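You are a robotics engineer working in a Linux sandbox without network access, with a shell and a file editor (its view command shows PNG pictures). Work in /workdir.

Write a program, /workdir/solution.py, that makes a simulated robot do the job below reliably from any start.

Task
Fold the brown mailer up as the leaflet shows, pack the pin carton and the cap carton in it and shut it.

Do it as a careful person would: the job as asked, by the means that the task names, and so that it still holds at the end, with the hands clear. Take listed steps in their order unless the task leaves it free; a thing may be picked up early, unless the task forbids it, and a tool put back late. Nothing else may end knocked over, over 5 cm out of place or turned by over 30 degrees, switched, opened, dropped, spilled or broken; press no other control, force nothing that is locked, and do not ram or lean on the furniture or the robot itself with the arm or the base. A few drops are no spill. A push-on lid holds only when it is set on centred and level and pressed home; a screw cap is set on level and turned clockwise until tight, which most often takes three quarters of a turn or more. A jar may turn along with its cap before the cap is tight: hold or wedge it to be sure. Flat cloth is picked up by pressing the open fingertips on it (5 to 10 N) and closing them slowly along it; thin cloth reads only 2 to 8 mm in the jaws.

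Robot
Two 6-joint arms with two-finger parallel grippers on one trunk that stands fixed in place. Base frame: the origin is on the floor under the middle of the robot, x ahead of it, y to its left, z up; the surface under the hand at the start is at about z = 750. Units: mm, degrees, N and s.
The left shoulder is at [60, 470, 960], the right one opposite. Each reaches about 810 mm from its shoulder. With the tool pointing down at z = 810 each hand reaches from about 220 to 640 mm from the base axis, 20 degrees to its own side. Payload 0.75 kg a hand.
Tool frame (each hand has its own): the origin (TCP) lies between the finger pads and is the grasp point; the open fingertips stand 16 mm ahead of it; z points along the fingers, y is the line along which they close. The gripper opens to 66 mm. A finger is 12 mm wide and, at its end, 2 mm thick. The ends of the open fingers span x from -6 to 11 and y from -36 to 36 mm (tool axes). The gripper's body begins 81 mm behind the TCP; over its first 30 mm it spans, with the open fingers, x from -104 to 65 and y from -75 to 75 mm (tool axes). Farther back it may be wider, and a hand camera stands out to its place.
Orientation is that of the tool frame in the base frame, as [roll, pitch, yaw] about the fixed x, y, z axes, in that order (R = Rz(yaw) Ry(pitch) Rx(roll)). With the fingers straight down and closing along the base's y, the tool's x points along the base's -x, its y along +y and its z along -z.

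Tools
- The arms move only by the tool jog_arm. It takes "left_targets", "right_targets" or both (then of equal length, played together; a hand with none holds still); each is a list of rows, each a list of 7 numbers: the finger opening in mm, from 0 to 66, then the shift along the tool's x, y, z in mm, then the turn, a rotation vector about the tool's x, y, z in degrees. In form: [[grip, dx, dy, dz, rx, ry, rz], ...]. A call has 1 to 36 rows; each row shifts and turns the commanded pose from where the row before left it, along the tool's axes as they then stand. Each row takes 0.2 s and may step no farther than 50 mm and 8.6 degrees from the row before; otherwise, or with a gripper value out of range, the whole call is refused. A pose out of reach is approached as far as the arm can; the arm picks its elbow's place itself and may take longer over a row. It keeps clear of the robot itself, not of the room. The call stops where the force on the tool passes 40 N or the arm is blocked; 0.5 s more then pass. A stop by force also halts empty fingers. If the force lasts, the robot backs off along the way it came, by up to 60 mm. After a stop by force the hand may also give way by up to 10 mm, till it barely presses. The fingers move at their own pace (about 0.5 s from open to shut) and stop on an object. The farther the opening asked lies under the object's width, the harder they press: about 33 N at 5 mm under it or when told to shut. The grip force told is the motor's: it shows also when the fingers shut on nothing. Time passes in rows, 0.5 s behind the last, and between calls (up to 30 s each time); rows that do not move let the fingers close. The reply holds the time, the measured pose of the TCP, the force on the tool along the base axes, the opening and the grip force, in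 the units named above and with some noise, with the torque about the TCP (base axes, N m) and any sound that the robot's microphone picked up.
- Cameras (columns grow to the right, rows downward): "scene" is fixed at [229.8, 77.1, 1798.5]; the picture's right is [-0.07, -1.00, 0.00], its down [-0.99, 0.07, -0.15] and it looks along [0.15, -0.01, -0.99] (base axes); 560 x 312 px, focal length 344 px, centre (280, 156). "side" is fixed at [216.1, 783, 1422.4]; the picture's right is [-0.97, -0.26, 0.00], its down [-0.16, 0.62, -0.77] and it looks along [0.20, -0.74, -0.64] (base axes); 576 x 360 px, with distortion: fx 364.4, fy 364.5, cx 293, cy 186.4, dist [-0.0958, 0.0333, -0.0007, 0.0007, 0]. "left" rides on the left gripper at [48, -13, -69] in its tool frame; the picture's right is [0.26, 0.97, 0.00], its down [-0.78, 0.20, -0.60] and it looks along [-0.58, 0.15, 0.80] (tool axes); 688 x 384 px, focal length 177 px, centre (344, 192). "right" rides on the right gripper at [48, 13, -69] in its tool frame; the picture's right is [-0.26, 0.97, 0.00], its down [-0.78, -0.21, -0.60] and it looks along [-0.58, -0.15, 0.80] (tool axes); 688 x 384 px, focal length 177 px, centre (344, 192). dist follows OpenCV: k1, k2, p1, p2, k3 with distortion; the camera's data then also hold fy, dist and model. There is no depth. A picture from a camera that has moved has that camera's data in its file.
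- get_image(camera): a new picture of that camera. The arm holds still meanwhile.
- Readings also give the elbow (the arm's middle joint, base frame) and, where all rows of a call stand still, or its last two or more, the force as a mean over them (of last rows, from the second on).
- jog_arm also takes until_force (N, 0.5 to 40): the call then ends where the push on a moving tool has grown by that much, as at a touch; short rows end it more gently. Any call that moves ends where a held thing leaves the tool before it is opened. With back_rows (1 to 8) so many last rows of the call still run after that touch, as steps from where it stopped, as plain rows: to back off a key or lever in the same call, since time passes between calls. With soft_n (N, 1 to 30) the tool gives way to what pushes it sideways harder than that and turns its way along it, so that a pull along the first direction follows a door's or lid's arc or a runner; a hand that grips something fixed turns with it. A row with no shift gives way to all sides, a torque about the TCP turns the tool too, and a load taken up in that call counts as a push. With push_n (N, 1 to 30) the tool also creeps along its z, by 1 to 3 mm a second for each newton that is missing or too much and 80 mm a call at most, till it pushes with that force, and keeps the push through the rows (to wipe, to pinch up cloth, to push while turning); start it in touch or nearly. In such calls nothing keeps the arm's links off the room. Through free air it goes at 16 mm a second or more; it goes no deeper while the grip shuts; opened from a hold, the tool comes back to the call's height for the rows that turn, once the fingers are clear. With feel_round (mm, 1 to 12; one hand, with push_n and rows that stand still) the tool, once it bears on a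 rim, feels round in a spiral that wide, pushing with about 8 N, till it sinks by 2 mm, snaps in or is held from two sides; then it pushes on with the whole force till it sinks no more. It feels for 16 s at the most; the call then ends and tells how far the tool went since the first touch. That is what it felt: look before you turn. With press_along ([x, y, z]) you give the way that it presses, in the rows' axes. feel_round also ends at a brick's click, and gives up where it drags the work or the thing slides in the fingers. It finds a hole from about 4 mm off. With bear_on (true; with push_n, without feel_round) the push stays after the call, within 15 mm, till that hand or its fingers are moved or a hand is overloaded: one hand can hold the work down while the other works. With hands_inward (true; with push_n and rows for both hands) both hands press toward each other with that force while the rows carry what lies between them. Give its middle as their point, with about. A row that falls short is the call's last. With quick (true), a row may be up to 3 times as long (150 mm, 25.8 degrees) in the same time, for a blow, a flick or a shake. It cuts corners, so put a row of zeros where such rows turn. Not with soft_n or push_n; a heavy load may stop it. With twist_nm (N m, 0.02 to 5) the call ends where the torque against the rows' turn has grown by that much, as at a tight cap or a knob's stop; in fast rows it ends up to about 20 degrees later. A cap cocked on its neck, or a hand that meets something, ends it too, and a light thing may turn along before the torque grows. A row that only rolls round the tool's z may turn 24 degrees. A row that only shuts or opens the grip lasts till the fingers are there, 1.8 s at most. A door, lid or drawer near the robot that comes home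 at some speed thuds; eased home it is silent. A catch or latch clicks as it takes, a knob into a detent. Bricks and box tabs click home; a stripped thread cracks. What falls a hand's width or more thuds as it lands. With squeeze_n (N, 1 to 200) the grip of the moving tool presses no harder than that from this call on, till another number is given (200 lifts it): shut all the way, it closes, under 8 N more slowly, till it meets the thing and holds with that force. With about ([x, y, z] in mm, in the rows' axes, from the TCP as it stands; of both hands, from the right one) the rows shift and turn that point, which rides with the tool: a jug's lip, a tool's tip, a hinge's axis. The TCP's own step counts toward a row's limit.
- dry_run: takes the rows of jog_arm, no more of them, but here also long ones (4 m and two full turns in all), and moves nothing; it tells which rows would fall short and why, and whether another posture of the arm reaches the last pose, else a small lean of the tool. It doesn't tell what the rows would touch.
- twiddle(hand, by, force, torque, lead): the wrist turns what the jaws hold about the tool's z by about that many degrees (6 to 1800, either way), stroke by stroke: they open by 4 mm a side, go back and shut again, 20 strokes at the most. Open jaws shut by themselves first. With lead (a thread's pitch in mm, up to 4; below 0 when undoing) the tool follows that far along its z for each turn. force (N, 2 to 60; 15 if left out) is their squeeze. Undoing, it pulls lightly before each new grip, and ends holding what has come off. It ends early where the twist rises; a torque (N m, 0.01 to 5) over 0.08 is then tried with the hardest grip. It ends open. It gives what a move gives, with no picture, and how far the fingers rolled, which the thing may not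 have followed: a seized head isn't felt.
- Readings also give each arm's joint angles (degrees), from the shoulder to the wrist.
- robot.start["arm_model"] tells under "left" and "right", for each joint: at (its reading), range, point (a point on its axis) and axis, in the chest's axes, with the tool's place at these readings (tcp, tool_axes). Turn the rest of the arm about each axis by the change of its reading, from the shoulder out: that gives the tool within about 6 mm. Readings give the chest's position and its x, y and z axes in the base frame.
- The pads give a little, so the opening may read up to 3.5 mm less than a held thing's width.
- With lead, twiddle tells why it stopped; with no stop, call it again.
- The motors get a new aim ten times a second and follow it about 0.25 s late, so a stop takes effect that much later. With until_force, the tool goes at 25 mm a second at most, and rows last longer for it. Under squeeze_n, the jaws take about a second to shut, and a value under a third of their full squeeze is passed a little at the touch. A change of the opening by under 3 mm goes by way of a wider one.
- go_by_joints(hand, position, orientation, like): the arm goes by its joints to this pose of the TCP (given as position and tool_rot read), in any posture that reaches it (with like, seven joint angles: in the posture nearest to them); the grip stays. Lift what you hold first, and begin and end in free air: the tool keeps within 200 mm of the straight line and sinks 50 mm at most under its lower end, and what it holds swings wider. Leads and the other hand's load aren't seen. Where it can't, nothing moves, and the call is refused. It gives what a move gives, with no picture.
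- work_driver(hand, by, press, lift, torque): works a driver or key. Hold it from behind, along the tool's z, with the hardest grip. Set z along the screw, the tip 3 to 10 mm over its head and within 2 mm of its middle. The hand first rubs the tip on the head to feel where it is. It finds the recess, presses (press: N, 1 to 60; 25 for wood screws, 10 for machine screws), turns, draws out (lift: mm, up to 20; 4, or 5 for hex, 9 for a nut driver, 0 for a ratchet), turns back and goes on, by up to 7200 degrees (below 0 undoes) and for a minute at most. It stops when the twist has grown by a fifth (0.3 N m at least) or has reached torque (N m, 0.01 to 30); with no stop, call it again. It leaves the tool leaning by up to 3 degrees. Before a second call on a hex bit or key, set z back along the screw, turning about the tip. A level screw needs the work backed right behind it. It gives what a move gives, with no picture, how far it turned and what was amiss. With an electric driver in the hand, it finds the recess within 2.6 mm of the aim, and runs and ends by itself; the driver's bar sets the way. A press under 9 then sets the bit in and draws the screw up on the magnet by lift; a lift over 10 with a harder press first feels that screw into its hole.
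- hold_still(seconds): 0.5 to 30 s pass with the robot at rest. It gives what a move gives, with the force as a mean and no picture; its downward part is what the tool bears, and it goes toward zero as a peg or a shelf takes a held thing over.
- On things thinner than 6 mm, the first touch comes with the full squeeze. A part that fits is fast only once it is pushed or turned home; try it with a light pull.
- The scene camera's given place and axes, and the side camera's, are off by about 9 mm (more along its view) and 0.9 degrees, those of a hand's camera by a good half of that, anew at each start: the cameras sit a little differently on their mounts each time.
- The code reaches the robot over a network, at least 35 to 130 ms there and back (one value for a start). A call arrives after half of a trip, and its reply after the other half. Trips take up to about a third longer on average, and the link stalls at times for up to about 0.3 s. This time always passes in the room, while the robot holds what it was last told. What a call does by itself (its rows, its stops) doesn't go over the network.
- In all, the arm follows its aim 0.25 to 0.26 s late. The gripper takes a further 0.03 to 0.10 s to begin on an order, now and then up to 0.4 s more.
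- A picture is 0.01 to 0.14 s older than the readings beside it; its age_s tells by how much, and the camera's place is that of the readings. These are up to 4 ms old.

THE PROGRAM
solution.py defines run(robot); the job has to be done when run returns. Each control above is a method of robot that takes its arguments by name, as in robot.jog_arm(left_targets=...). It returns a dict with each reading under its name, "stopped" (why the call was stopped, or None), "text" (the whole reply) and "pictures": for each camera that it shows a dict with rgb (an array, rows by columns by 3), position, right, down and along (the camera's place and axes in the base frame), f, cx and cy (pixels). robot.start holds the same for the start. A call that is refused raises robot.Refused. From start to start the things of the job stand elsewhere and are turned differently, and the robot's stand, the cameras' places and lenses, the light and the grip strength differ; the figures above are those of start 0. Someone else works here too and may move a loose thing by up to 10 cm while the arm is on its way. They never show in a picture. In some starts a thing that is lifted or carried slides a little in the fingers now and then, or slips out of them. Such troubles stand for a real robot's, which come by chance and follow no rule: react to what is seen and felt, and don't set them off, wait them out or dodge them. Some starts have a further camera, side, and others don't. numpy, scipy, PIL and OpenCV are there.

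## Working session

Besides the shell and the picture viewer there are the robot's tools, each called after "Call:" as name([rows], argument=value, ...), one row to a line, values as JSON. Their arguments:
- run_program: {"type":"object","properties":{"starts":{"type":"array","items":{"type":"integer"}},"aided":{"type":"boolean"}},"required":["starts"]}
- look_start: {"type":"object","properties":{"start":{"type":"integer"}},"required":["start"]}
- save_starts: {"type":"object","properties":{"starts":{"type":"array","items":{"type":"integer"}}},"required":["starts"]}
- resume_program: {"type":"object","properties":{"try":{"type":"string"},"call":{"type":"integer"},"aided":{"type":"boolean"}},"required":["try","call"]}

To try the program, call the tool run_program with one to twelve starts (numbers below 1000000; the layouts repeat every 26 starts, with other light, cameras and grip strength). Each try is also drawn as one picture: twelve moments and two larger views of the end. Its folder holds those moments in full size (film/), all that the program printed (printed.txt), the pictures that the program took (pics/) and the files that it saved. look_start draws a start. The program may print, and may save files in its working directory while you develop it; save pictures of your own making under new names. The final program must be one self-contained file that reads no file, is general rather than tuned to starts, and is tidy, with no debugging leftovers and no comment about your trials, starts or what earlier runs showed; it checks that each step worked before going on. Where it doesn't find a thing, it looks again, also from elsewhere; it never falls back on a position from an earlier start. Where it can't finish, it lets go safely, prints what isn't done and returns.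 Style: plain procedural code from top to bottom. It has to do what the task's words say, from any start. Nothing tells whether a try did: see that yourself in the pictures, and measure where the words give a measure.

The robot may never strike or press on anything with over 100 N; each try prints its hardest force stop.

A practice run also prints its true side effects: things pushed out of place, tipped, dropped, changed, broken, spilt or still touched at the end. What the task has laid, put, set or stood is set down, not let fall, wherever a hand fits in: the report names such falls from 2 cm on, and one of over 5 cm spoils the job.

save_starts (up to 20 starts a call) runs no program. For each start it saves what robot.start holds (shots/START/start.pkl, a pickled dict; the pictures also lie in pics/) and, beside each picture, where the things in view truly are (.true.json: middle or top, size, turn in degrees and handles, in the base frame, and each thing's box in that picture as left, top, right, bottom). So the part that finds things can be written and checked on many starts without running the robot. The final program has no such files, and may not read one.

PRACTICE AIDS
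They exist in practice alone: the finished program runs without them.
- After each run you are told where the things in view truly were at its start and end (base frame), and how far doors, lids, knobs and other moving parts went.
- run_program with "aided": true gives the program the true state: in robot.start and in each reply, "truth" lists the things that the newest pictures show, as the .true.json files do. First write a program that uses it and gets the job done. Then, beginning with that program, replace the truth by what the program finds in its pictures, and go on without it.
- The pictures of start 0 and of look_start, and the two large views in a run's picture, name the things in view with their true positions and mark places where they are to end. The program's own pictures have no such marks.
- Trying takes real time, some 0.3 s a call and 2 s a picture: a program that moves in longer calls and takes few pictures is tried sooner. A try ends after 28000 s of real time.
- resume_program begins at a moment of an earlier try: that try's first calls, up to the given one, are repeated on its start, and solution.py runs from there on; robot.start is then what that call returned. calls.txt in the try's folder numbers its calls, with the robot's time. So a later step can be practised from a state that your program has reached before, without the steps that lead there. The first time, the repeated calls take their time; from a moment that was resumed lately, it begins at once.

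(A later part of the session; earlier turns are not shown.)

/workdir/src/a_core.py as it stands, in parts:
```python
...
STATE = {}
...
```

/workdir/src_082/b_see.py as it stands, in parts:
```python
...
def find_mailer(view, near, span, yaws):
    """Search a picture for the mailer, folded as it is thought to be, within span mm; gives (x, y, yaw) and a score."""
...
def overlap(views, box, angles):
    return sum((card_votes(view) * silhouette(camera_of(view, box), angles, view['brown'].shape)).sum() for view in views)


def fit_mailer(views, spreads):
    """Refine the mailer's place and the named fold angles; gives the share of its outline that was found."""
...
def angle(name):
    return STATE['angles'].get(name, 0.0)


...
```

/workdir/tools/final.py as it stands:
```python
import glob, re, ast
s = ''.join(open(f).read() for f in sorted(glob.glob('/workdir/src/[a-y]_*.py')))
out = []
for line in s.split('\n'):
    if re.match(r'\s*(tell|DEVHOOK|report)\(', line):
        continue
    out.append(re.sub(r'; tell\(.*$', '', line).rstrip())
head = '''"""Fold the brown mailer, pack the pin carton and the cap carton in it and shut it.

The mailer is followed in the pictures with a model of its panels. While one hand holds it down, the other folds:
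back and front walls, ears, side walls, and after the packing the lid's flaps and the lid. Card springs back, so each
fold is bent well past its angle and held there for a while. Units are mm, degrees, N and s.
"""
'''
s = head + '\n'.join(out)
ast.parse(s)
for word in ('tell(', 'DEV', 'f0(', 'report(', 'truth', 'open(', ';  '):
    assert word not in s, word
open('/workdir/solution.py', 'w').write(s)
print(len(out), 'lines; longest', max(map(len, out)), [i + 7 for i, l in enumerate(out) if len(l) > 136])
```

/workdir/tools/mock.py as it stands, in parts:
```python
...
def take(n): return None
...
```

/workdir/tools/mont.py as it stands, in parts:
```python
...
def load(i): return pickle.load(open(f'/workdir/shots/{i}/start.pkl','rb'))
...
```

```bash
cd /workdir && sed -n 150,320p src/b_see.py; ls runs/082_start517* | head -20; cat src/z_dev.py
```

```text
    outer = np.nonzero((np.abs(step) > 0.6) & (depth > 20) & (sample(mask, pixels + 5 * normal) < 0.3)
                       & (sample(mask, pixels - 4 * normal) > 0.7))[0]
    span = np.arange(-reach - 3, reach + 5)
    lines = pixels[outer, None] + span[None, :, None] * normal[outer, None]
    brown, clear = sample(view['brown'], lines), sample(view['clear'], lines) > 0.9
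    k = np.arange(3, len(span) - 4)
    edge = ((brown[:, k] >= 0.5) & (brown[:, k + 1] < 0.5) & (brown[:, k - 2] > 0.65) & (brown[:, k - 2] < 1.7)
            & (brown[:, k + 3] < 0.4) & clear[:, k - 2] & clear[:, k] & clear[:, k + 1] & clear[:, k + 3])
    offset = span[k] + (brown[:, k] - 0.5) / np.maximum(brown[:, k] - brown[:, k + 1], 1e-6)
    nearest = np.argmin(np.where(edge, np.abs(offset), 1e9), 1)
    rows = np.arange(len(outer))
    found = edge[rows, nearest]
    index = outer[found]
    visible = clear[:, reach] & clear[:, reach + 6]
    return index, normal[index], pixels[index] + offset[rows, nearest][found, None] * normal[index], outer[visible]


def misses(camera, points, matches):
    index, normal, pixels = matches[:3]
    return ((project(camera, points[index])[0] - pixels) * normal).sum(1)


def fit_outline(views, model, spread, reaches=(30, 22, 16, 11, 8, 6, 4, 3, 3)):
    """Adjust the parameters of model(x) -> (cameras, angles), each within about its spread, to the pictures' edges."""
    spread = np.array(spread, float)
    x = np.zeros(len(spread))
    for reach in reaches:
        cameras, angles = model(x * spread)
        matches = [rim_matches(view, camera, angles, reach) for view, camera in zip(views, cameras)]

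        def errors(trial):
            cameras, angles = model(trial * spread)
            points = rim_points(angles)
            return np.concatenate([misses(camera, points, each) for camera, each in zip(cameras, matches)])

        error = errors(x)
        slopes = np.stack([(errors(x + 0.01 * unit) - error) * 100 for unit in np.eye(len(x))], 1)
        step, scale = np.zeros(len(x)), max(1.0, reach / 4)
        for _ in range(4):
            weights = 1 / (1 + ((error + slopes @ step) / scale) ** 2) / (3 * scale) ** 2
            information = slopes.T @ (slopes * weights[:, None]) + np.eye(len(x))
            step = -np.linalg.solve(information, slopes.T @ (weights * error) + x)
        x = x + step
    share = len(error) / max(40, sum(len(each[3]) for each in matches))
    return x * spread, share, matches


def plan_view(view, image, height, cell, centre, half):
    """An image laid out on a level plane of the base frame, half cells each way: rows run along x, columns along y."""
    x, y = np.mgrid[-half[0]:half[0] + 1, -half[1]:half[1] + 1] * cell + np.reshape(centre[:2], (2, 1, 1))
    pixels, depth = project(camera_of(view, np.zeros(3)), np.stack([x, y, np.full(x.shape, height)], -1))
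    return (sample(image, pixels) * (depth > 20)).astype(np.float32)


def card_votes(view):
    return np.where((view['brown'] > 0.5) & (view['brown'] < 2.2), 1.0, -1.0) * view['clear']


def find_mailer(view, near, span, yaws):
    """Search a picture for the mailer, folded as it is thought to be, within span mm; gives (x, y, yaw) and a score."""
    reach = int(span / 4)
    votes = plan_view(view, card_votes(view), 0, 4.0, near, (85 + reach, 85 + reach))
    eye = camera_of(view, [*near[:2], 0])[1]
    poses = panel_poses(STATE['angles'])
    best = (-1e9, None)
    for yaw in yaws:
        shape = np.zeros((171, 171), np.float32)
        for name, outline in OUTLINES.items():
            corners = (np.c_[outline, np.full(len(outline), CARD / 2)] @ poses[name][0].T + poses[name][1]) @ turn([0, 0, yaw]).T
            shadow = eye[:2] + (corners[:, :2] - eye[:2]) * eye[2] / (eye[2] - corners[:, 2:])
            cv2.fillPoly(shape, [np.round((shadow[:, ::-1] / 4 + 85) * 8).astype(np.int32)], 1, shift=3)
        scores = cv2.matchTemplate(votes, 1.5 * shape - 0.5 * cv2.dilate(shape, np.ones((11, 11))), cv2.TM_CCORR) / shape.sum()
        row, column = np.unravel_index(np.argmax(scores), scores.shape)
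        if scores[row, column] > best[0]:
            best = (scores[row, column], np.array([near[0] + 4.0 * (row - reach), near[1] + 4.0 * (column - reach), yaw]))
    return best[1], best[0]


def sight_blank(view):
    """The flat blank's place as one picture gives it, that picture's edge matches and its camera; None if it is not seen well."""
    box, score = find_mailer(view, (370, 0), 260, range(-66, 67, 3))
    camera = camera_of(view, box)
    _, share, matches = fit_outline([view], lambda x: ([nudged(camera, x)], {}), [15, 15, 12, 4, 4, 4],
                                       (40, 30, 22, 16, 11, 8, 6, 4, 3, 3) if view['name'] in SIDE else (6, 4, 3, 2))
    return (box, matches[0]) if score > 0.2 and share > 0.65 and len(matches[0][0]) > 100 else None


def calibrate_scene(view):
    """Correct the fixed camera's pose by the blank, whose place the hands' cameras have given."""
    camera = camera_of(view, STATE['box'])
    by, share, _ = fit_outline([view], lambda x: ([nudged(camera, x)], {}), [9, 9, 14, 0.9, 0.9, 0.9], (16, 12, 8, 6, 4, 3, 2, 2))
    axes, place, _ = nudged(camera, by)
    if share > 0.7:
        STATE['scene'] = (box_axes() @ axes, to_base(place))
    return share > 0.7


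def overlap(views, box, angles):
    return sum((card_votes(view) * silhouette(camera_of(view, box), angles, view['brown'].shape)).sum() for view in views)


def fit_mailer(views, spreads):
    """Refine the mailer's place and the named fold angles; gives the share of its outline that was found."""
    box, angles, count = STATE['box'], STATE['angles'], len(views)

    def model(x):
        cameras = [nudged(camera_of(view, box + x[:3]), np.r_[x[3 + 3 * k:6 + 3 * k], 0, 0, 0]) for k, view in enumerate(views)]
        return cameras, {**angles, **{name: angles.get(name, 0) + by for name, by in zip(spreads, x[3 + 3 * count:])}}

    x, share, _ = fit_outline(views, model, [10, 10, 5] + [0.8] * 3 * count + list(spreads.values()), (9, 7, 5, 4, 3, 2, 2))
    STATE.update(box=box + x[:3], angles=model(x)[1])
    return share


def solve_calibration(sightings):
    """Fit the blank's place and each arm's joint offsets and camera mount; gives each picture's mean miss."""
    spread = np.array([100, 100, 30] + [1.5, 1, 1, 4, 2, 3, 5, 5, 5, 0.6, 0.6, 0.6] * 2, float)
    start = np.r_[np.median([box for _, box, _ in sightings], 0), np.zeros(24)]
    points = rim_points({})

    def errors(x):
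        arms = {'left': x[3:15], 'right': x[15:]}
        return [misses(camera_of(view, x[:3], arms[view['name']][:6], arms[view['name']][6:]), points, matches)
                for view, _, matches in sightings]

    x = least_squares(lambda x: np.concatenate([each / 8 for each in errors(x)] + [(x - start) / spread]), start, x_scale=spread).x
    STATE['box'] = x[:3]
    STATE['left'].update(offsets=x[3:9], mount=x[9:15])
    STATE['right'].update(offsets=x[15:21], mount=x[21:])
    return [np.abs(each).mean() for each in errors(x)]


def calibrate():
    """Look at the flat blank from several postures of each arm, to learn where it lies and how arms and cameras misread."""
    postures = [((-60, 30, 130), 0, 0, 180), ((-30, 150, 75), 90, 45, 180), ((-30, 40, 100), 135, 35, 180),
                ((0, 120, 105), 0, 0, 90), ((0, 100, 85), 90, 40, 90)]
    take_aim()
    for hand in SIDE:
        rest(hand)
    sighting = sight_blank(take('scene'))
    guess = sighting[0] if sighting else HOME
    sightings = []
    for hand, side in SIDE.items():
        for (a, b, z), towards, lean, camera in postures:
            STATE['box'] = np.array([np.clip(guess[0], 330, 400), side * np.clip(side * guess[1], -20, 45), 0])
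            jump(hand, (a, side * b, z), own(hand, towards, lean, camera), grip=66)
            view = take(hand)
            sighting = sight_blank(view)
            if sighting:
                sightings.append((view, *sighting))
                guess = sighting[0]
        rest(hand)
    while True:
        require(all(sum(view['name'] == hand for view, _, _ in sightings) >= 4 for hand in SIDE), 'the blank was not seen well enough')
        miss = solve_calibration(sightings)
        tell('cal %s %s' % (f0(miss, 1), f0(STATE['box'], 1)))
        if max(miss) < 1.5:
            break
        del sightings[int(np.argmax(miss))]
    STATE.pop('scene', None)
    require(calibrate_scene(take('scene')), 'the fixed camera does not show the blank where the hands saw it')


def angle(name):
    return STATE['angles'].get(name, 0.0)


def choose(views, choices):
    """Of several sets of fold angles, adopt the one whose outline covers the card in the pictures best."""
    STATE['angles'] = max(({**STATE['angles'], **choice} for choice in choices), key=lambda each: overlap(views, STATE['box'], each))

calls.txt
film
film.png
log.pkl
log.txt
mark_s0.pkl
mark_s1.pkl
mark_s10.pkl
mark_s11.pkl
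mark_s12.pkl
mark_s13.pkl
mark_s14.pkl
mark_s2.pkl
mark_s3.pkl
mark_s4.pkl
mark_s5.pkl
mark_s6.pkl
mark_s7.pkl
mark_s8.pkl
mark_s9.pkl

# ================= development only
import pickle, glob
np.set_printoptions(suppress=True, precision=1, linewidth=150)
import builtins
say = builtins.print
def logprint(*a):
    with open('log.txt', 'a') as f: say(*a, file=f)
DEV = dict(n=0, log=[], truth={})
class Proxy:
    def __init__(s, r): s.r = r; s.start = r.start; s.Refused = r.Refused
    def __getattr__(s, k):
        def call(**kw):
            r = getattr(s.r, k)(**kw); DEV['n'] += 1
            DEV['truth'] = {t['name']: t for t in r.get('truth', [])} or DEV['truth']
            if k == 'get_image':
                pickle.dump((r, {a: b for a, b in STATE.items() if a not in ('robot', 'reply')}), open('p%d_%s.pkl' % (DEV['n'], kw['camera']), 'wb'))
            else:
                snd = [l[:200] for l in r['text'].split('\n') if any(w in l.lower() for w in ('sound', 'heard', 'short', 'reach', 'clear of'))]
                if snd: print('   #', DEV['n'], *snd)
                DEV['log'].append((DEV['n'], k, {h: dict(STATE[h]) for h in SIDE}, {a: b for a, b in r.items() if a not in ('pictures', 'text')}))
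            return r
        return call
SH = {'left':'L','right':'R','front':'f','back':'b','outer':'out','inner':'in','wall':'','ear':'e','top':'top','lid':'lid','wing':'w','tuck':'tuck','flap':''}
def f0(v, n=0): return '(' + ' '.join('%.*f' % (n, x) for x in v) + ')'
def parts():
    o = []; s = ''
    for n, t in DEV['truth'].items():
        if 'now' in t and abs(t['now']) > 1 and not any(w in n for w in DEV.get('hide', ())): o.append(''.join(SH[w] for w in n.split()[2:]) + '=%d' % round(t['now']))
        elif n == 'brown mailer':
            q = to_box(t['centre']); s = '[%d %d %d y%d%s] ' % (round(q[0]), round(q[1]), round(q[2]), round(t['yaw'] + 90 - STATE['box'][2]), ' t%d' % t['tilt'] if t['tilt'] > 1 else '')
    return s + ' '.join(sorted(o))
def felt(hand): return box_axes().T @ np.array(STATE['reply'][hand + '_ft_force'])
def tell(tag='', h=None, finger=0):
    s = '%d %s' % (DEV['n'], tag)
    if h:
        p, R = STATE[h]['goal']; g = to_box(p + R @ fingertip(finger, STATE[h]['grip'])); w = where(h, finger)
        s += ' %s%s e%s F%s' % (h[0], f0(w), f0(w - g, 1), f0(felt(h)))
        if STATE[h]['grip'] < STATE['reply'][h + '_grip_width'] - 1: s += ' g%.1f' % STATE['reply'][h + '_grip_width']
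    print(s, parts())
def ang(n): return DEV['truth'].get('brown mailer '+n,{}).get('now',-999)
def pic(c, tag=''):
    STATE['robot'].get_image(camera=c); tell('pic ' + c + ' ' + tag)
def mark(name):
    pickle.dump(({a: b for a, b in STATE.items() if a not in ('robot', 'reply')}, DEV['n']), open('mark_%s.pkl' % name, 'wb')); print('== mark', name, 'call', DEV['n'])
def rundir(run):
    r = str(run).split('.'); return glob.glob('/workdir/runs/%03d_' % int(r[0]) + ('start' + r[1] if r[1:] else '*'))[0]
def resume(robot, run, name):
    st, DEV['n'] = pickle.load(open(rundir(run) + '/mark_%s.pkl' % name, 'rb'))
    STATE.update(st); STATE.update(robot=Proxy(robot), reply=robot.start); DEV['truth'] = {t['name']: t for t in robot.start.get('truth', [])}
def begin(robot):
    wake(Proxy(robot)); DEV['truth'] = {t['name']: t for t in robot.start.get('truth', [])}
def run(robot):
    globals()['print'] = logprint
    try: trial(robot)
    except Trouble as e: say('TROUBLE', e); tell()
    finally: pickle.dump(DEV['log'], open('log.pkl', 'wb'))
def dry(hand, point, R, grip, finger):
    R = box_axes() @ R; p = to_base(point) - R @ fingertip(finger, grip); p0, R0 = read_pose(hand)
    r = STATE['robot'].r.dry_run(**{hand + '_targets': [[float(grip), *map(float, R0.T @ (p - p0)), *map(float, turn_of(R0.T @ R))]]})
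    return r['text']
def retruth(off=(2,0)):
    t = DEV['truth']['brown mailer']; STATE['box'] = np.array([t['centre'][0]+off[0], t['centre'][1]+off[1], t['yaw']+90.])
def DEVHOOK(*a): pass
def resume_pic(robot, run, n):
    st = pickle.load(open(glob.glob(rundir(run) + '/p%d_*.pkl' % n)[0], 'rb'))[1]; DEV['n'] = n
    STATE.update(st); STATE.update(robot=Proxy(robot), reply=robot.start); DEV['truth'] = {t['name']: t for t in robot.start.get('truth', [])}

def true_carton(hand):
    t = DEV['truth'][CARTONS[hand][0]]; return to_box(t['centre'])[:2], t['yaw'] - STATE['box'][2]
def cartons(): print('  ', *['%s%s y%d t%d' % (n[:3], f0(to_box(t['centre'])), t['yaw'] - STATE['box'][2], t['tilt']) for n, t in DEV['truth'].items() if 'carton' in n])

def report(views, share):
    s = 'LOC %s %s sh%.2f' % ('+'.join(v['name'][0] for v in views), f0(STATE['box'], 1), share)
    s += ' {' + ' '.join(''.join(SH[w] for w in n.split()) + '=%d' % round(a) for n, a in sorted(STATE['angles'].items()) if abs(a) > 2 and (len(views) > 1 or n.split()[0] not in SIDE)) + '}'
    tell(s)
def chain(robot, first=0, last=99, tries=4):
    import time
    t0 = time.time()
    for k, (title, step, *args) in enumerate(STEPS[first:last], first):
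        n = 0
        for n in range(tries):
            try: step(*args); break
            except Trouble as e: print('!! %s: %s' % (title, e)); tell(); DEV.setdefault('fails', []).append('%d:%s' % (k, str(e)[:50])); back_off()
        else:
            print('GAVE UP', k, title); break
        mark('s%d' % k)
    else:
        if last >= len(STEPS): back_off()
    say('SUMMARY step', k, 't', STATE['reply']['t'], 'real', int(time.time() - t0), DEV.get('fails', ''), parts())
```

```bash
cd /workdir && sed -n 215,506p src/c_fold.py
```

```text
    STATE['angles'].update({'back wall': 86, 'left back ear': -10, 'right back ear': -10})


def prop_back_wall(hand):
    """Nudge the back wall upright; a fold that has been pushed open stays slack until then."""
    get_behind_back_wall(hand)
    move(hand, [behind_back_wall(hand, 84), behind_back_wall(hand, 94, force=1)], pace=4); tell('prop', hand)
    move(hand, [behind_back_wall(hand, 82)], pace=2)
    leave_back_wall(hand)
    STATE['angles']['back wall'] = 87


def raise_back_wall():
    stands = [one_of('back wall', 0, 20, 40, 55, 70, 80, 88)]
    locate(None, stands)
    if angle('back wall') < 30:
        STATE['angles'] = {}
        drag((max(326, STATE['first x'] - 50), 0, 0), (10, 14, 4))
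        swing_back_wall()
    else:
        pin_side('left')
    locate('right', stands)
    require(angle('back wall') > 30, 'the back wall did not come up')
    press_back_wall()
    locate('right', stands)
    require(angle('back wall') > 78, 'the back wall springs back too far')
    let_go('left')


def wedge_front_wall():
    """Tip the mailer back by its lid, put the right hand's lower fingertip under the front wall and pin the floor down again."""
    rotation = tilted(180, 24, -90)
    pinch_lid('left')
    jump('right', (-110, -150, 130), rotation, 1, 66)
    move('right', [way((-120, 24, 85))], 1, pace=40)
    move('left', [way(*lid_grasp('left', each)) for each in range(5, 36, 5)], pace=6); tell('tipped', 'left')
    move('right', [way((-120, 24, 35)), way((-114, 24, 17)), way((-92, 24, 13))], 1, pace=8); tell('under', 'right', 1)
    move('left', [way(*lid_grasp('left', each)) for each in range(30, 4, -5)], pace=5); tell('lowered', 'left')
    leave_lid('left')
    pin_floor('left')


def swing_front_wall():
    """The fingertip under the front wall swings it up and far over."""
    crease = (-51.5, 24)

    def at(degrees, force):
        radius, lean, grip = (np.interp(degrees, [20, 40, 70, 115], values)
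                              for values in ([42, 43, 47, 47], [24, 30, 38, 50], [66, 66, 55, 26]))
        return way(on_flap(crease, 180, radius, degrees), tilted(180, lean, -90), grip, swing(180, degrees, 0, force))

    move('right', [at(each, each / 70) for each in range(20, 46, 5)], 1, pace=5); tell('45', 'right', 1)
    move('right', [at(each, each / 70) for each in range(50, 141, 5)] + [at(146, 9)], 1, pace=7); tell('140', 'right', 1)
    pause(14)
    move('right', [at(140, 0), way(on_flap(crease, 180, 52, 115, 2), grip=50), way(on_flap(crease, 180, 60, 80, 6), grip=66),
                   way((-90, 10, 110)), way((-80, -150, 140))], 1, pace=12); tell('front', 'right', 1)


def raise_front_wall():
    stands = [one_of('front wall', 0, 25, 45, 60, 75, 87)]
    locate(None, stands)
    slide_by_lid((416, 5, 0), (9, 15, 5))
    locate('right', stands)
    wedge_front_wall()
    swing_front_wall()
    locate('right', stands)
    require(angle('front wall') > 78, 'the front wall does not stand')
    STATE['angles'].update({'left front ear': -8, 'right front ear': -8})
    let_go('left', 130)
    rest('left')


# ---------------------------------------------------------------- the ears and the side walls

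def press_down(hand, force, home):
    """With a wall in the fingers: slide the box home if it has strayed, and press it on the table."""
    STATE['holder'] = hand
    if np.abs((STATE['box'] - home) / (10, 12, 3.5)).max() > 1:
        position, rotation = STATE[hand]['goal']
        point, rotation = to_box(position + rotation @ fingertip(0, 0)), box_axes().T @ rotation
        STATE['box'] = home
        move(hand, [way(point, rotation)], pace=7)
    move(hand, [way(push=-force * UP)]); tell('press', hand)


def front_wall_grasp(hand, degrees):
    point, rotation = handle('front wall', (-88, 34 * SIDE[hand]), -32 * SIDE[hand], {'front wall': degrees}, SIDE[hand])
    return point + 16 * rotation[:, 2], rotation


def clamp_front_wall(hand, degrees):
    """Pinch the front wall from above and press it down, which holds the box and leaves its inside free."""
    if STATE[hand]['holds'] != 'front wall':
        free_hand(OTHER[hand])
        locate()
        point, rotation = front_wall_grasp(hand, 86)
        jump(hand, point - 146 * rotation[:, 2] - (10, 0, 0), rotation, grip=50)
        check_place()
        move(hand, [way(point - 86 * rotation[:, 2] - (6, 0, 0), rotation)], pace=30)
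        move(hand, [way(point)], pace=15)
        pinch(hand, 'front wall')
        STATE[hand]['holds'] = 'front wall'
        press_down(hand, 19, HOME)
    move(hand, [way(*front_wall_grasp(hand, degrees))], pace=2)
    STATE['angles']['front wall'] = degrees


def free_hand(hand):
    if STATE[hand]['holds']:
        release(hand)
    rest(hand)


def fold_ear(hand, end):
    """Sweep the ear at the back or front end round into the box with the shut fingers."""
    panel, side = hand + ' %s ear' % end, SIDE[hand]

    def at(degrees, behind=4, shift=(0, 0, 0)):
        radius = np.interp(degrees, [30, 80, 110, 145], [31, 26, 30, 38])
        spot = (51.5 + np.interp(degrees, [-10, 60, 150], [10, 19, 13]) if end == 'back' else -65, side * (84.8 + radius))
        towards = np.interp(degrees, [0, 60], [78, 106])
        rotation = own(hand, towards, 54, towards - 3) if end == 'back' else own(hand, np.interp(degrees, [0, 60], [98, 90]), 47, 195)
        return way(on_panel(panel, spot, {**STATE['angles'], panel: degrees}, behind) + np.array(shift) * [1, side, 1], rotation, 0)

    jump(hand, *at(-20, 30, (0, 120, 90))[:2], grip=0)
    move(hand, [at(-20, 30, (0, 80, 45)), at(-20, 30, (0, 40, 8)), at(-20, 30, (0, 9, 0))], pace=30)
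    for first in range(-18, 120, 56):
        move(hand, [at(each) for each in range(first, first + 57, 8)], pace=7); tell('%d' % (first + 56), hand)
        require(np.linalg.norm(lag(hand)) < 17, 'the %s jams' % panel)
    STATE['angles'][panel] = 85
    pause(7)
    move(hand, [at(125, 6), at(105, 7), at(85, 8), at(76, 12, (0, 12, 2)), at(76, 12, (0, 80, 55)), at(76, 12, (0, 120, 100))], pace=12); tell(panel, hand)


def fold_ears(hand):
    ears = [hand + ' back ear', hand + ' front ear']
    clamp_front_wall(OTHER[hand], 86)
    locate(hand)
    if angle('back wall') < 75:
        prop_back_wall(hand)
    for end, ear in zip(('back', 'front'), ears):
        if angle(ear) < 50:
            fold_ear(hand, end)
    locate(hand, [one_of(ear, 85, 10, -10) for ear in ears])
    require(all(angle(ear) > 50 for ear in ears), 'an ear still stands out')


def side_wall(hand, outer, top, inner):
    return {hand + ' outer wall': outer, hand + ' wall top': top, hand + ' inner wall': inner}


def side_wall_way(hand, b, z, lean, tilt, grip):
    """A waypoint of the fingertip that bears on the side flap; once the wall is up, the other one goes down outside it."""
    return way((tilt / 4, SIDE[hand] * b, z), turn([0, -tilt, 0]) @ own(hand, 90, lean, 180), grip)


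def lift_side_wall(hand):
    """Peel the side flap off the table and scoop it up on one flat finger, until it has a fold at its foot.

    A steep finger would buckle the flap's inner fold instead, and the tab would then not reach its slot."""
    side = SIDE[hand]
    jump(hand, (-22, 260 * side, 110), own(hand, 90, 33, 180), grip=66)
    for _ in range(2):
        peel(hand, (-26, 152 * side), 90 * side, 58, own(hand, 90, 30, 180), 5, 36)
    move(hand, [way((-12, 232 * side, 34), own(hand, 90, 56, 180)), way((-12, 226 * side, 7))], side, pace=15)
    move(hand, [way((-12, 221 * side, 2.5)), way((-8, 199 * side, 2.5))], side, pace=4); tell('low', hand, side)
    move(hand, [way(on_flap((-6, 88.2 * side), 90 * side, np.interp(each, [14, 46], [111, 100]), each))
                for each in range(6, 63, 8)], side, pace=6); tell('curl', hand, side)
    pause(2)
    move(hand, [way((-8, 175 * side, 92)), way((-10, 235 * side, 85))], side, pace=12); tell('set', hand, side)


def push_side_wall(hand):
    """Push the lifted side flap upright and bend it over the ears."""
    side = SIDE[hand]
    move(hand, [way((-10, 245 * side, 75), own(hand, 90, 48, 180), 0), way((-5, 222 * side, 22))], -side, pace=15)
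    rising = [side_wall_way(hand, b, z, 48, 0, 0) for b, z in ((184, 24), (163, 47), (139, 66), (115, 77))]
    bend_side_wall(hand, rising + [side_wall_way(hand, 89, 78, 48, 0, 55), side_wall_way(hand, 75, 70, 48, 0, 50)])


def return_side_wall(hand):
    """Stand a wall that has sprung open up again: the lower finger pushes it, while the upper one passes over its curl."""
    side = SIDE[hand]
    jump(hand, (-10, 200 * side, 130), own(hand, 90, 56, 180), -side, 66)
    move(hand, [side_wall_way(hand, 165, 70, 56, 0, 66)], -side, pace=15)
    bend_side_wall(hand, [side_wall_way(hand, *each) for each in ((110, 70, 56, 0, 66), (72, 78, 56, 0, 66), (58, 74, 48, 0, 58))])


def bend_side_wall(hand, approach):
    """End with one finger outside the upright wall and the other on the flap, over the inside of the box."""
    move(hand, approach + [side_wall_way(hand, 52, 66, 35, 6, 45)], -SIDE[hand], pace=7); tell('over', hand, -SIDE[hand])
    require(np.linalg.norm(lag(hand)) < 16, 'the side flap caught on something')
    choose([take('scene'), take(hand)], [side_wall(hand, 90, 50, 30), side_wall(hand, 0, 0, 0)])
    if angle(hand + ' outer wall') == 0:
        STATE['angles'].update({hand + ' back ear': 45, hand + ' front ear': 45})
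        raise Trouble('the side flap did not come up, perhaps because an ear stands over it')


def round_side_wall(hand, lean, width, grip=0, height=24):
    """The waypoint of a hand with one finger on either side of a side wall that is so wide, leaning outwards by lean."""
    rotation = turn([-SIDE[hand] * lean, 0, 0]) @ turn([0, -36, 0]) @ tilted(0, 0)
    return way((11, SIDE[hand] * (89.5 - width / 2), height), rotation, grip)


def comb_side_wall(hand):
    """Stroke the inner wall down into the box, resting on the way so that the fold over the ears takes a set."""
    for each in ((54, 54, 27, 14, 38), (60, 42, 20, 22, 30)):
        move(hand, [side_wall_way(hand, *each)], -SIDE[hand], pace=5); tell('comb', hand, -SIDE[hand])
        require(lag(hand)[2] < 13, 'a finger came down on the wall')
    pause(5)
    move(hand, [side_wall_way(hand, 67, 34, 11, 31, 21)], -SIDE[hand], pace=5); tell('comb', hand, -SIDE[hand])


def straddle_side_wall(hand):
    """Come down with the fingers wide open over a wall that is rolled over but not locked."""
    jump(hand, (-15, 150 * SIDE[hand], 140), round_side_wall(hand, 18, 0)[1], grip=66)
    move(hand, [round_side_wall(hand, 14, 22, 66, 85), round_side_wall(hand, 8, 22, 66, 50)], pace=8); tell('straddle', hand)
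    require(lag(hand)[2] < 7, 'a finger came down on the wall')
    move(hand, [round_side_wall(hand, 6, 24, 66, 28)], pace=6)


def lock_side_wall(hand):
    """Pinch the inner wall against the outer one and rock the hand until the tab clicks.

    Rocking outwards lifts the tab over the floor; rocking inwards presses it into its slot, so the fingers open while they lean in."""
    def at(*arguments):
        return round_side_wall(hand, *arguments)

    move(hand, [at(6, 28, 28, 26), at(4, 24, 24)], pace=5)
    move(hand, [way(grip=0), way(), way(), way()], pace=30); tell('pinch', hand)
    for out, back in ((8, -8), (10, -10), (12, -10), (12, -11)):
        move(hand, [at(out, 13)], pace=3); tell('out', hand)
        if opening(hand) < 14:
            move(hand, [at(0, 10), at(back, 10)], pace=3); tell('in', hand)
        if hand in STATE['locked']:
            break
    move(hand, [way(grip=26), way(), way()], pace=30)
    move(hand, [at(0, 10, 30), at(5, 10, 30, 55), at(18, 6, 30, 78), way((-15, 150 * SIDE[hand], 130))], pace=15); tell('locked', hand)


def seat_side_wall(hand):
    """Press the shut fingers across the wall's top, so that the tab goes right down in its slot."""
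    spot, rotation = np.array([-5, 70 * SIDE[hand], 57]), own(hand, 90, 46, 180)
    jump(hand, spot + (0, 40 * SIDE[hand], 55), rotation, grip=0)
    move(hand, [way(spot + 15 * UP, rotation)], pace=15)
    move(hand, [way(spot), way(push=-12 * UP)], pace=3); tell('seat', hand)
    pause(2)
    let_go(hand); tell('seated')


def side_wall_stands(hand):
    """Look at a side flap; tells whether its outer wall is upright."""
    shapes = ((88, 82, 98), (80, 45, 100), (52, 52, 62), (28, 48, 60), (48, 35, 8), (50, 5, 3), (25, 10, 15), (0, 0, 0))
    locate(hand, [[side_wall(hand, *each) for each in shapes], one_of(hand + ' wing', 0, 20, 45, 75)])
    return angle(hand + ' outer wall') > 70


def roll_side_wall(hand):
    """Roll a side flap over its ears into a double wall, going on from wherever it stands."""
    if min(angle(hand + ' back ear'), angle(hand + ' front ear')) < 50:
        fold_ears(hand)
    clamp_front_wall(OTHER[hand], 91)
    STATE['locking'] = hand
    if not side_wall_stands(hand):
        STATE['locked'].discard(hand)
        if angle('back wall') < 87 and not STATE['locked']:
            prop_back_wall(hand)
        if angle(hand + ' wall top') > 30:
            return_side_wall(hand)
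        else:
            lift_side_wall(hand)
            push_side_wall(hand)
        comb_side_wall(hand)
    elif hand not in STATE['locked']:
        straddle_side_wall(hand)
    if hand not in STATE['locked']:
        lock_side_wall(hand)
        require(side_wall_stands(hand) and hand in STATE['locked'], 'its tab did not click home')
    seat_side_wall(hand)
    require(side_wall_stands(hand), 'its tab sprang out again')
    STATE['angles'].update(side_wall(hand, 90, 90, 90))


def check_side_walls():
    """The work on one side wall can shake the other loose, and once the cartons are in there is no room to roll it over again."""
    for hand in SIDE:
        free_hand(OTHER[hand])
        free_hand(hand)
        if not side_wall_stands(hand) or hand not in STATE['locked']:
            roll_side_wall(hand)
            raise Trouble('the %s one had sprung open and was rolled over again' % hand)
        STATE['angles'].update(side_wall(hand, 90, 90, 90))
```

```bash
cd /workdir && cp -r src src_083pre && cat > /tmp/loc_test.py <<'E'
import glob, pickle, sys, copy, numpy as np
exec(''.join(open(f).read() for f in sorted(glob.glob('/workdir/src/[a-z]_*.py'))))
def test(f):
    r, st = pickle.load(open(f,'rb'))
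    if 'scene' not in st: return None
    class R:
        def get_image(s, camera): return r
    STATE.clear(); STATE.update(copy.deepcopy(st)); STATE.update(robot=R(), reply=r)
    v = take('scene'); before = STATE['box']; angles = STATE['angles']
    t = [t for t in r['truth'] if t['name']=='brown mailer'][0]
    true = np.array([t['centre'][0], t['centre'][1], t['yaw']+90])
    found = find_mailer(v, before, 132, before[2] + np.arange(-45, 46, 3))[0]
    o = overlap([v], found, angles)/overlap([v], before, angles)
    out=[]
    for box in (before, found):
        STATE.update(box=box, angles=angles)
        spreads = {name: 4 for name in ('back wall', 'front wall') if angle(name) > 20}
        if angle('back wall') > 20: spreads.update({name: 3 for name in ('lid', 'tuck flap', 'left wing', 'right wing')})
        sh = fit_mailer([v], spreads)
        out.append((sh, np.linalg.norm((STATE['box']-true)[:2])))
    return o, np.linalg.norm((found-before)[:2]), out
from multiprocessing import Pool
fs = sorted(glob.glob('/workdir/runs/082_start*/p*_scene.pkl'))
def g(f):
    try: return test(f)
    except Exception as e: return None
with Pool(8) as p: res = p.map(g, fs)
n=0
for f, r in zip(fs,res):
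    if r is None: continue
    n+=1
    o,d,((s0,e0),(s1,e1)) = r
    if abs(e0-e1)>5: print(f[14:], 'o%.2f d%.0f  before sh%.2f e%.0f  found sh%.2f e%.0f'%(o,d,s0,e0,s1,e1))
print(n)
E
time python3 /tmp/loc_test.py
```

```text
082_start512/p265_scene.pkl o0.99 d36  before sh0.79 e3  found sh0.81 e37
082_start516/p136_scene.pkl o1.42 d46  before sh0.68 e3  found sh0.48 e29
082_start516/p341_scene.pkl o1.14 d25  before sh0.60 e30  found sh0.68 e4
082_start516/p351_scene.pkl o1.02 d12  before sh0.53 e4  found sh0.49 e31
082_start517/p311_scene.pkl o1.09 d11  before sh0.65 e42  found sh0.45 e3
082_start517/p313_scene.pkl o1.19 d40  before sh0.65 e43  found sh0.50 e2
082_start517/p321_scene.pkl o1.17 d40  before sh0.62 e44  found sh0.39 e5
082_start517/p350_scene.pkl o1.14 d52  before sh0.62 e49  found sh0.58 e6
082_start517/p352_scene.pkl o1.13 d48  before sh0.65 e49  found sh0.60 e7
082_start517/p380_scene.pkl o1.05 d60  before sh0.63 e62  found sh0.36 e3
082_start517/p388_scene.pkl o1.24 d68  before sh0.66 e62  found sh0.45 e32
082_start517/p390_scene.pkl o1.20 d60  before sh0.67 e62  found sh0.52 e4
082_start517/p397_scene.pkl o1.13 d64  before sh0.55 e62  found sh0.35 e3
082_start517/p414_scene.pkl o1.50 d49  before sh0.44 e36  found sh0.56 e5
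082_start522/p371_scene.pkl o1.07 d24  before sh0.53 e34  found sh0.74 e1
082_start522/p381_scene.pkl o1.05 d32  before sh0.55 e1  found sh0.53 e34
677
real	1m48.962s
user	3m31.455s
sys	0m2.364s
```

```bash
cd /workdir && rm -rf src_083pre && python3 tools/final.py && python3 -m py_compile solution.py && cp -r src src_083 && cp solution.py /workdir/src_083/solution_final.txt && python3 -m pyflakes solution.py 2>&1 | head
```

```text
1643 lines; longest 136 []
python3.13: No module named pyflakes
```

Call:
run_program(starts=[524,525,526,527,528,529,530,531,532,533,534,535])

```text
start 524: the program ran to its end; ended at 1288 s after 519 calls; force stops 0; side effects: none; picture: runs/083_start524/film.png
truly, at the start (base frame, mm): brown mailer middle [307.0, 38.0, 751.0], turned -110.0 degrees; pin carton middle [419.0, 330.0, 758.0], turned -1.0 degrees; brown mailer inside top [311.0, 37.0, 753.0], turned -110.0 degrees; cap carton middle [497.0, -163.0, 759.0], turned 172.0 degrees; white plug middle [331.0, -633.0, 757.0], turned -90.0 degrees; blue plug middle [403.0, -635.0, 757.0], turned -90.0 degrees; red plug middle [367.0, -555.0, 757.0], turned -90.0 degrees; yellow plug middle [475.0, -635.0, 757.0], turned -90.0 degrees; green plug middle [295.0, -555.0, 757.0], turned -90.0 degrees; black plug middle [439.0, -553.0, 757.0], turned -90.0 degrees; brown mailer left inner wall middle [369.0, 210.0, 751.0], turned to -0.0 degrees (shut 90.0, open 0.0); brown mailer left wall top middle [358.0, 180.0, 751.0], turned to -0.0 degrees (shut 90.0, open 0.0); brown mailer left outer wall middle [347.0, 149.0, 751.0], turned to -0.0 degrees (shut 90.0, open 0.0); brown mailer left front ear middle [268.0, 166.0, 751.0], turned to -0.0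 degrees (shut 90.0, open 0.0); brown mailer left back ear middle [418.0, 112.0, 751.0], turned to 0.0 degrees (shut 90.0, open 0.0); brown mailer left lid wing middle [491.0, 77.0, 751.0], turned to 0.0 degrees (shut 90.0, open 0.0)
truly, at the end (base frame, mm): brown mailer middle [391.0, 7.0, 751.0], turned -90.0 degrees; pin carton middle [391.0, 39.0, 761.0], turned 0.0 degrees; brown mailer inside top [395.0, 7.0, 753.0], turned -90.0 degrees; cap carton middle [392.0, -27.0, 762.0], turned 180.0 degrees; green plug middle [295.0, -555.0, 757.0], turned -90.0 degrees; red plug middle [367.0, -555.0, 757.0], turned -90.0 degrees; white plug middle [331.0, -633.0, 757.0], turned -90.0 degrees; black plug middle [439.0, -553.0, 757.0], turned -90.0 degrees; blue plug middle [403.0, -635.0, 757.0], turned -90.0 degrees; yellow plug middle [475.0, -635.0, 757.0], turned -90.0 degrees
truly, parts that move: brown mailer left inner wall turns from 90 (shut) to 0 (open) degrees: -0 at the start, -0 to 99.4 on the way, 86.3 at the end; brown mailer left wall top turns from 90 (shut) to 0 (open) degrees: -0 at the start, -0 to 99.2 on the way, 93 at the end; brown mailer left outer wall turns from 90 (shut) to 0 (open) degrees: -0 at the start, -0.1 to 90.4 on the way, 89.5 at the end; brown mailer left front ear turns from 90 (shut) to 0 (open) degrees: -0 at the start, -12.6 to 142.6 on the way, 89.4 at the end; brown mailer left back ear turns from 90 (shut) to 0 (open) degrees: 0 at the start, -33.2 to 148.8 on the way, 89.5 at the end; brown mailer left lid wing turns from 90 (shut) to 0 (open) degrees: 0 at the start, 0 to 154.5 on the way, 92.2 at the end; brown mailer front wall turns from 90 (shut) to 0 (open) degrees: 0 at the start, 0 to 140.9 on the way, 86.1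 at the end; brown mailer back wall turns from 90 (shut) to 0 (open) degrees: -0 at the start, -0 to 149.5 on the way, 91.3 at the end
Trying to find the blank: the blank was not seen well enough
The mailer is folded, packed and shut.

start 525: the program ran to its end; ended at 1261 s after 496 calls; force stops 0; side effects: none; picture: runs/083_start525/film.png
truly, at the start (base frame, mm): brown mailer middle [347.0, 13.0, 751.0], turned -97.0 degrees; pin carton middle [307.0, 330.0, 758.0], turned -135.0 degrees; brown mailer inside top [351.0, 13.0, 753.0], turned -97.0 degrees; cap carton middle [402.0, -326.0, 759.0], turned 80.0 degrees; brown mailer right inner wall middle [324.0, -168.0, 751.0], turned to -0.0 degrees (shut 90.0, open 0.0); brown mailer right wall top middle [328.0, -136.0, 751.0], turned to -0.0 degrees (shut 90.0, open 0.0); brown mailer right back ear middle [412.0, -103.0, 751.0], turned to 0.0 degrees (shut 90.0, open 0.0); brown mailer right outer wall middle [332.0, -104.0, 751.0], turned to -0.0 degrees (shut 90.0, open 0.0); brown mailer right lid wing middle [494.0, -105.0, 751.0], turned to 0.0 degrees (shut 90.0, open 0.0); brown mailer right front ear middle [255.0, -83.0, 751.0], turned to -0.0 degrees (shut 90.0, open 0.0); brown mailer back wall middle [428.0, 3.0, 751.0], turned to -0.0 degrees (shut 90.0, open 0.0); brown mailer lid middle [507.0, -7.0, 751.0], turned to -0.0 degrees (shut 90.0, open 0.0); brown mailer front wall middle [267.0, 24.0, 751.0], turned to 0.0 degrees (shut 90.0, open 0.0); brown mailer left front ear middle [282.0, 130.0, 751.0], turned to -0.0 degrees (shut 90.0, open 0.0); brown mailer left outer wall middle [363.0, 130.0, 751.0], turned to -0.0 degrees (shut 90.0, open 0.0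); brown mailer tuck flap middle [582.0, -17.0, 751.0], turned to -0.0 degrees (shut 90.0, open 0.0)
truly, at the end (base frame, mm): brown mailer middle [384.0, 5.0, 751.0], turned -92.0 degrees; pin carton middle [385.0, 34.0, 761.0], turned 177.0 degrees; brown mailer inside top [388.0, 5.0, 753.0], turned -92.0 degrees; cap carton middle [382.0, -30.0, 762.0], turned 178.0 degrees; green plug middle [295.0, -505.0, 757.0], turned -90.0 degrees; red plug middle [367.0, -505.0, 757.0], turned -90.0 degrees; white plug middle [331.0, -583.0, 757.0], turned -90.0 degrees; blue plug middle [403.0, -585.0, 757.0], turned -90.0 degrees; black plug middle [439.0, -503.0, 757.0], turned -90.0 degrees; yellow plug middle [475.0, -585.0, 757.0], turned -90.0 degrees
truly, parts that move: brown mailer right inner wall turns from 90 (shut) to 0 (open) degrees: -0 at the start, -0.1 to 98.9 on the way, 86.6 at the end; brown mailer right wall top turns from 90 (shut) to 0 (open) degrees: -0 at the start, -0.5 to 99.3 on the way, 92.7 at the end; brown mailer right back ear turns from 90 (shut) to 0 (open) degrees: 0 at the start, -32.3 to 143.5 on the way, 89.5 at the end; brown mailer right outer wall turns from 90 (shut) to 0 (open) degrees: -0 at the start, -1.4 to 90.4 on the way, 89.5 at the end; brown mailer right lid wing turns from 90 (shut) to 0 (open) degrees: 0 at the start, -10.5 to 159.5 on the way, 93.8 at the end; brown mailer right front ear turns from 90 (shut) to 0 (open) degrees: -0 at the start, -7.6 to 145 on the way, 89.4 at the end; brown mailer back wall turns from 90 (shut) to 0 (open) degrees: -0 at the start, -0 to 149.3 on the way, 91.3 at the end; brown mailer lid turns from 90 (shut) to 0 (open) degrees: -0 at the start, -2.8 to 91.4 on the way,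 91.4 at the end
The mailer is folded, packed and shut.

start 526: the program ran to its end; ended at 1308 s after 526 calls; force stops 1, the hardest at 40 N; side effects: none; picture: runs/083_start526/film.png
truly, at the start (base frame, mm): brown mailer middle [309.0, -26.0, 751.0], turned -103.0 degrees; pin carton middle [427.0, 301.0, 758.0], turned -121.0 degrees; brown mailer inside top [313.0, -27.0, 753.0], turned -103.0 degrees; cap carton middle [284.0, -317.0, 759.0], turned 104.0 degrees; brown mailer left wall top middle [344.0, 121.0, 751.0], turned to -0.0 degrees (shut 90.0, open 0.0); brown mailer left inner wall middle [351.0, 152.0, 751.0], turned to -0.0 degrees (shut 90.0, open 0.0); brown mailer left outer wall middle [336.0, 89.0, 751.0], turned to -0.0 degrees (shut 90.0, open 0.0); brown mailer left front ear middle [257.0, 97.0, 751.0], turned to -0.0 degrees (shut 90.0, open 0.0); brown mailer left back ear middle [411.0, 61.0, 751.0], turned to 0.0 degrees (shut 90.0, open 0.0); brown mailer right wall top middle [275.0, -172.0, 751.0], turned to -0.0 degrees (shut 90.0, open 0.0); brown mailer right outer wall middle [282.0, -140.0, 751.0], turned to -0.0 degrees (shut 90.0, open 0.0); brown mailer right inner wall middle [267.0, -204.0, 751.0], turned to -0.0 degrees (shut 90.0, open 0.0); brown mailer right back ear middle [362.0, -148.0, 751.0], turned to 0.0 degrees (shut 90.0, open 0.0); brown mailer front wall middle [231.0, -7.0, 751.0], turned to 0.0 degrees (shut 90.0, open 0.0); brown mailer right front ear middle [207.0, -112.0, 751.0], turned to -0.0 degrees (shut 90.0, open 0.0); brown mailer back wall middle [388.0, -44.0, 751.0], turned to -0.0 degrees (shut 90.0, open 0.0)
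truly, at the end (base frame, mm): brown mailer middle [387.0, 1.0, 751.0], turned -93.0 degrees; pin carton middle [390.0, 33.0, 761.0], turned 175.0 degrees; brown mailer inside top [391.0, 1.0, 753.0], turned -93.0 degrees; cap carton middle [385.0, -32.0, 762.0], turned 177.0 degrees; green plug middle [295.0, -555.0, 757.0], turned -90.0 degrees; red plug middle [367.0, -555.0, 757.0], turned -90.0 degrees; white plug middle [331.0, -633.0, 757.0], turned -90.0 degrees; black plug middle [439.0, -553.0, 757.0], turned -90.0 degrees; blue plug middle [403.0, -635.0, 757.0], turned -90.0 degrees; yellow plug middle [475.0, -635.0, 757.0], turned -90.0 degrees
truly, parts that move: brown mailer left wall top turns from 90 (shut) to 0 (open) degrees: -0 at the start, -7.7 to 99 on the way, 91.9 at the end; brown mailer left inner wall turns from 90 (shut) to 0 (open) degrees: -0 at the start, -8.3 to 121.4 on the way, 87.3 at the end; brown mailer left outer wall turns from 90 (shut) to 0 (open) degrees: -0 at the start, -0.1 to 90.4 on the way, 89.5 at the end; brown mailer left front ear turns from 90 (shut) to 0 (open) degrees: -0 at the start, -9.9 to 146.4 on the way, 89.4 at the end; brown mailer left back ear turns from 90 (shut) to 0 (open) degrees: 0 at the start, -33.3 to 144.8 on the way, 89.5 at the end; brown mailer right wall top turns from 90 (shut) to 0 (open) degrees: -0 at the start, -0.6 to 98.4 on the way, 91.6 at the end; brown mailer right outer wall turns from 90 (shut) to 0 (open) degrees: -0 at the start, -1.3 to 90.4 on the way, 89.5 at the end; brown mailer right inner wall turns from 90 (shut) to 0 (open) degrees: -0 at the start, -0.4 to 100 on the way, 87.7 at the end
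Trying to roll the right side wall over: stopped in row 13 (right hand): the force on the tool passed its limit at 40 N (the readings are from after the stop); the commanded pose is now the measured one
The mailer is folded, packed and shut.

start 527: the program ran to its end; ended at 1399 s after 554 calls; force stops 0; side effects: none; picture: runs/083_start527/film.png
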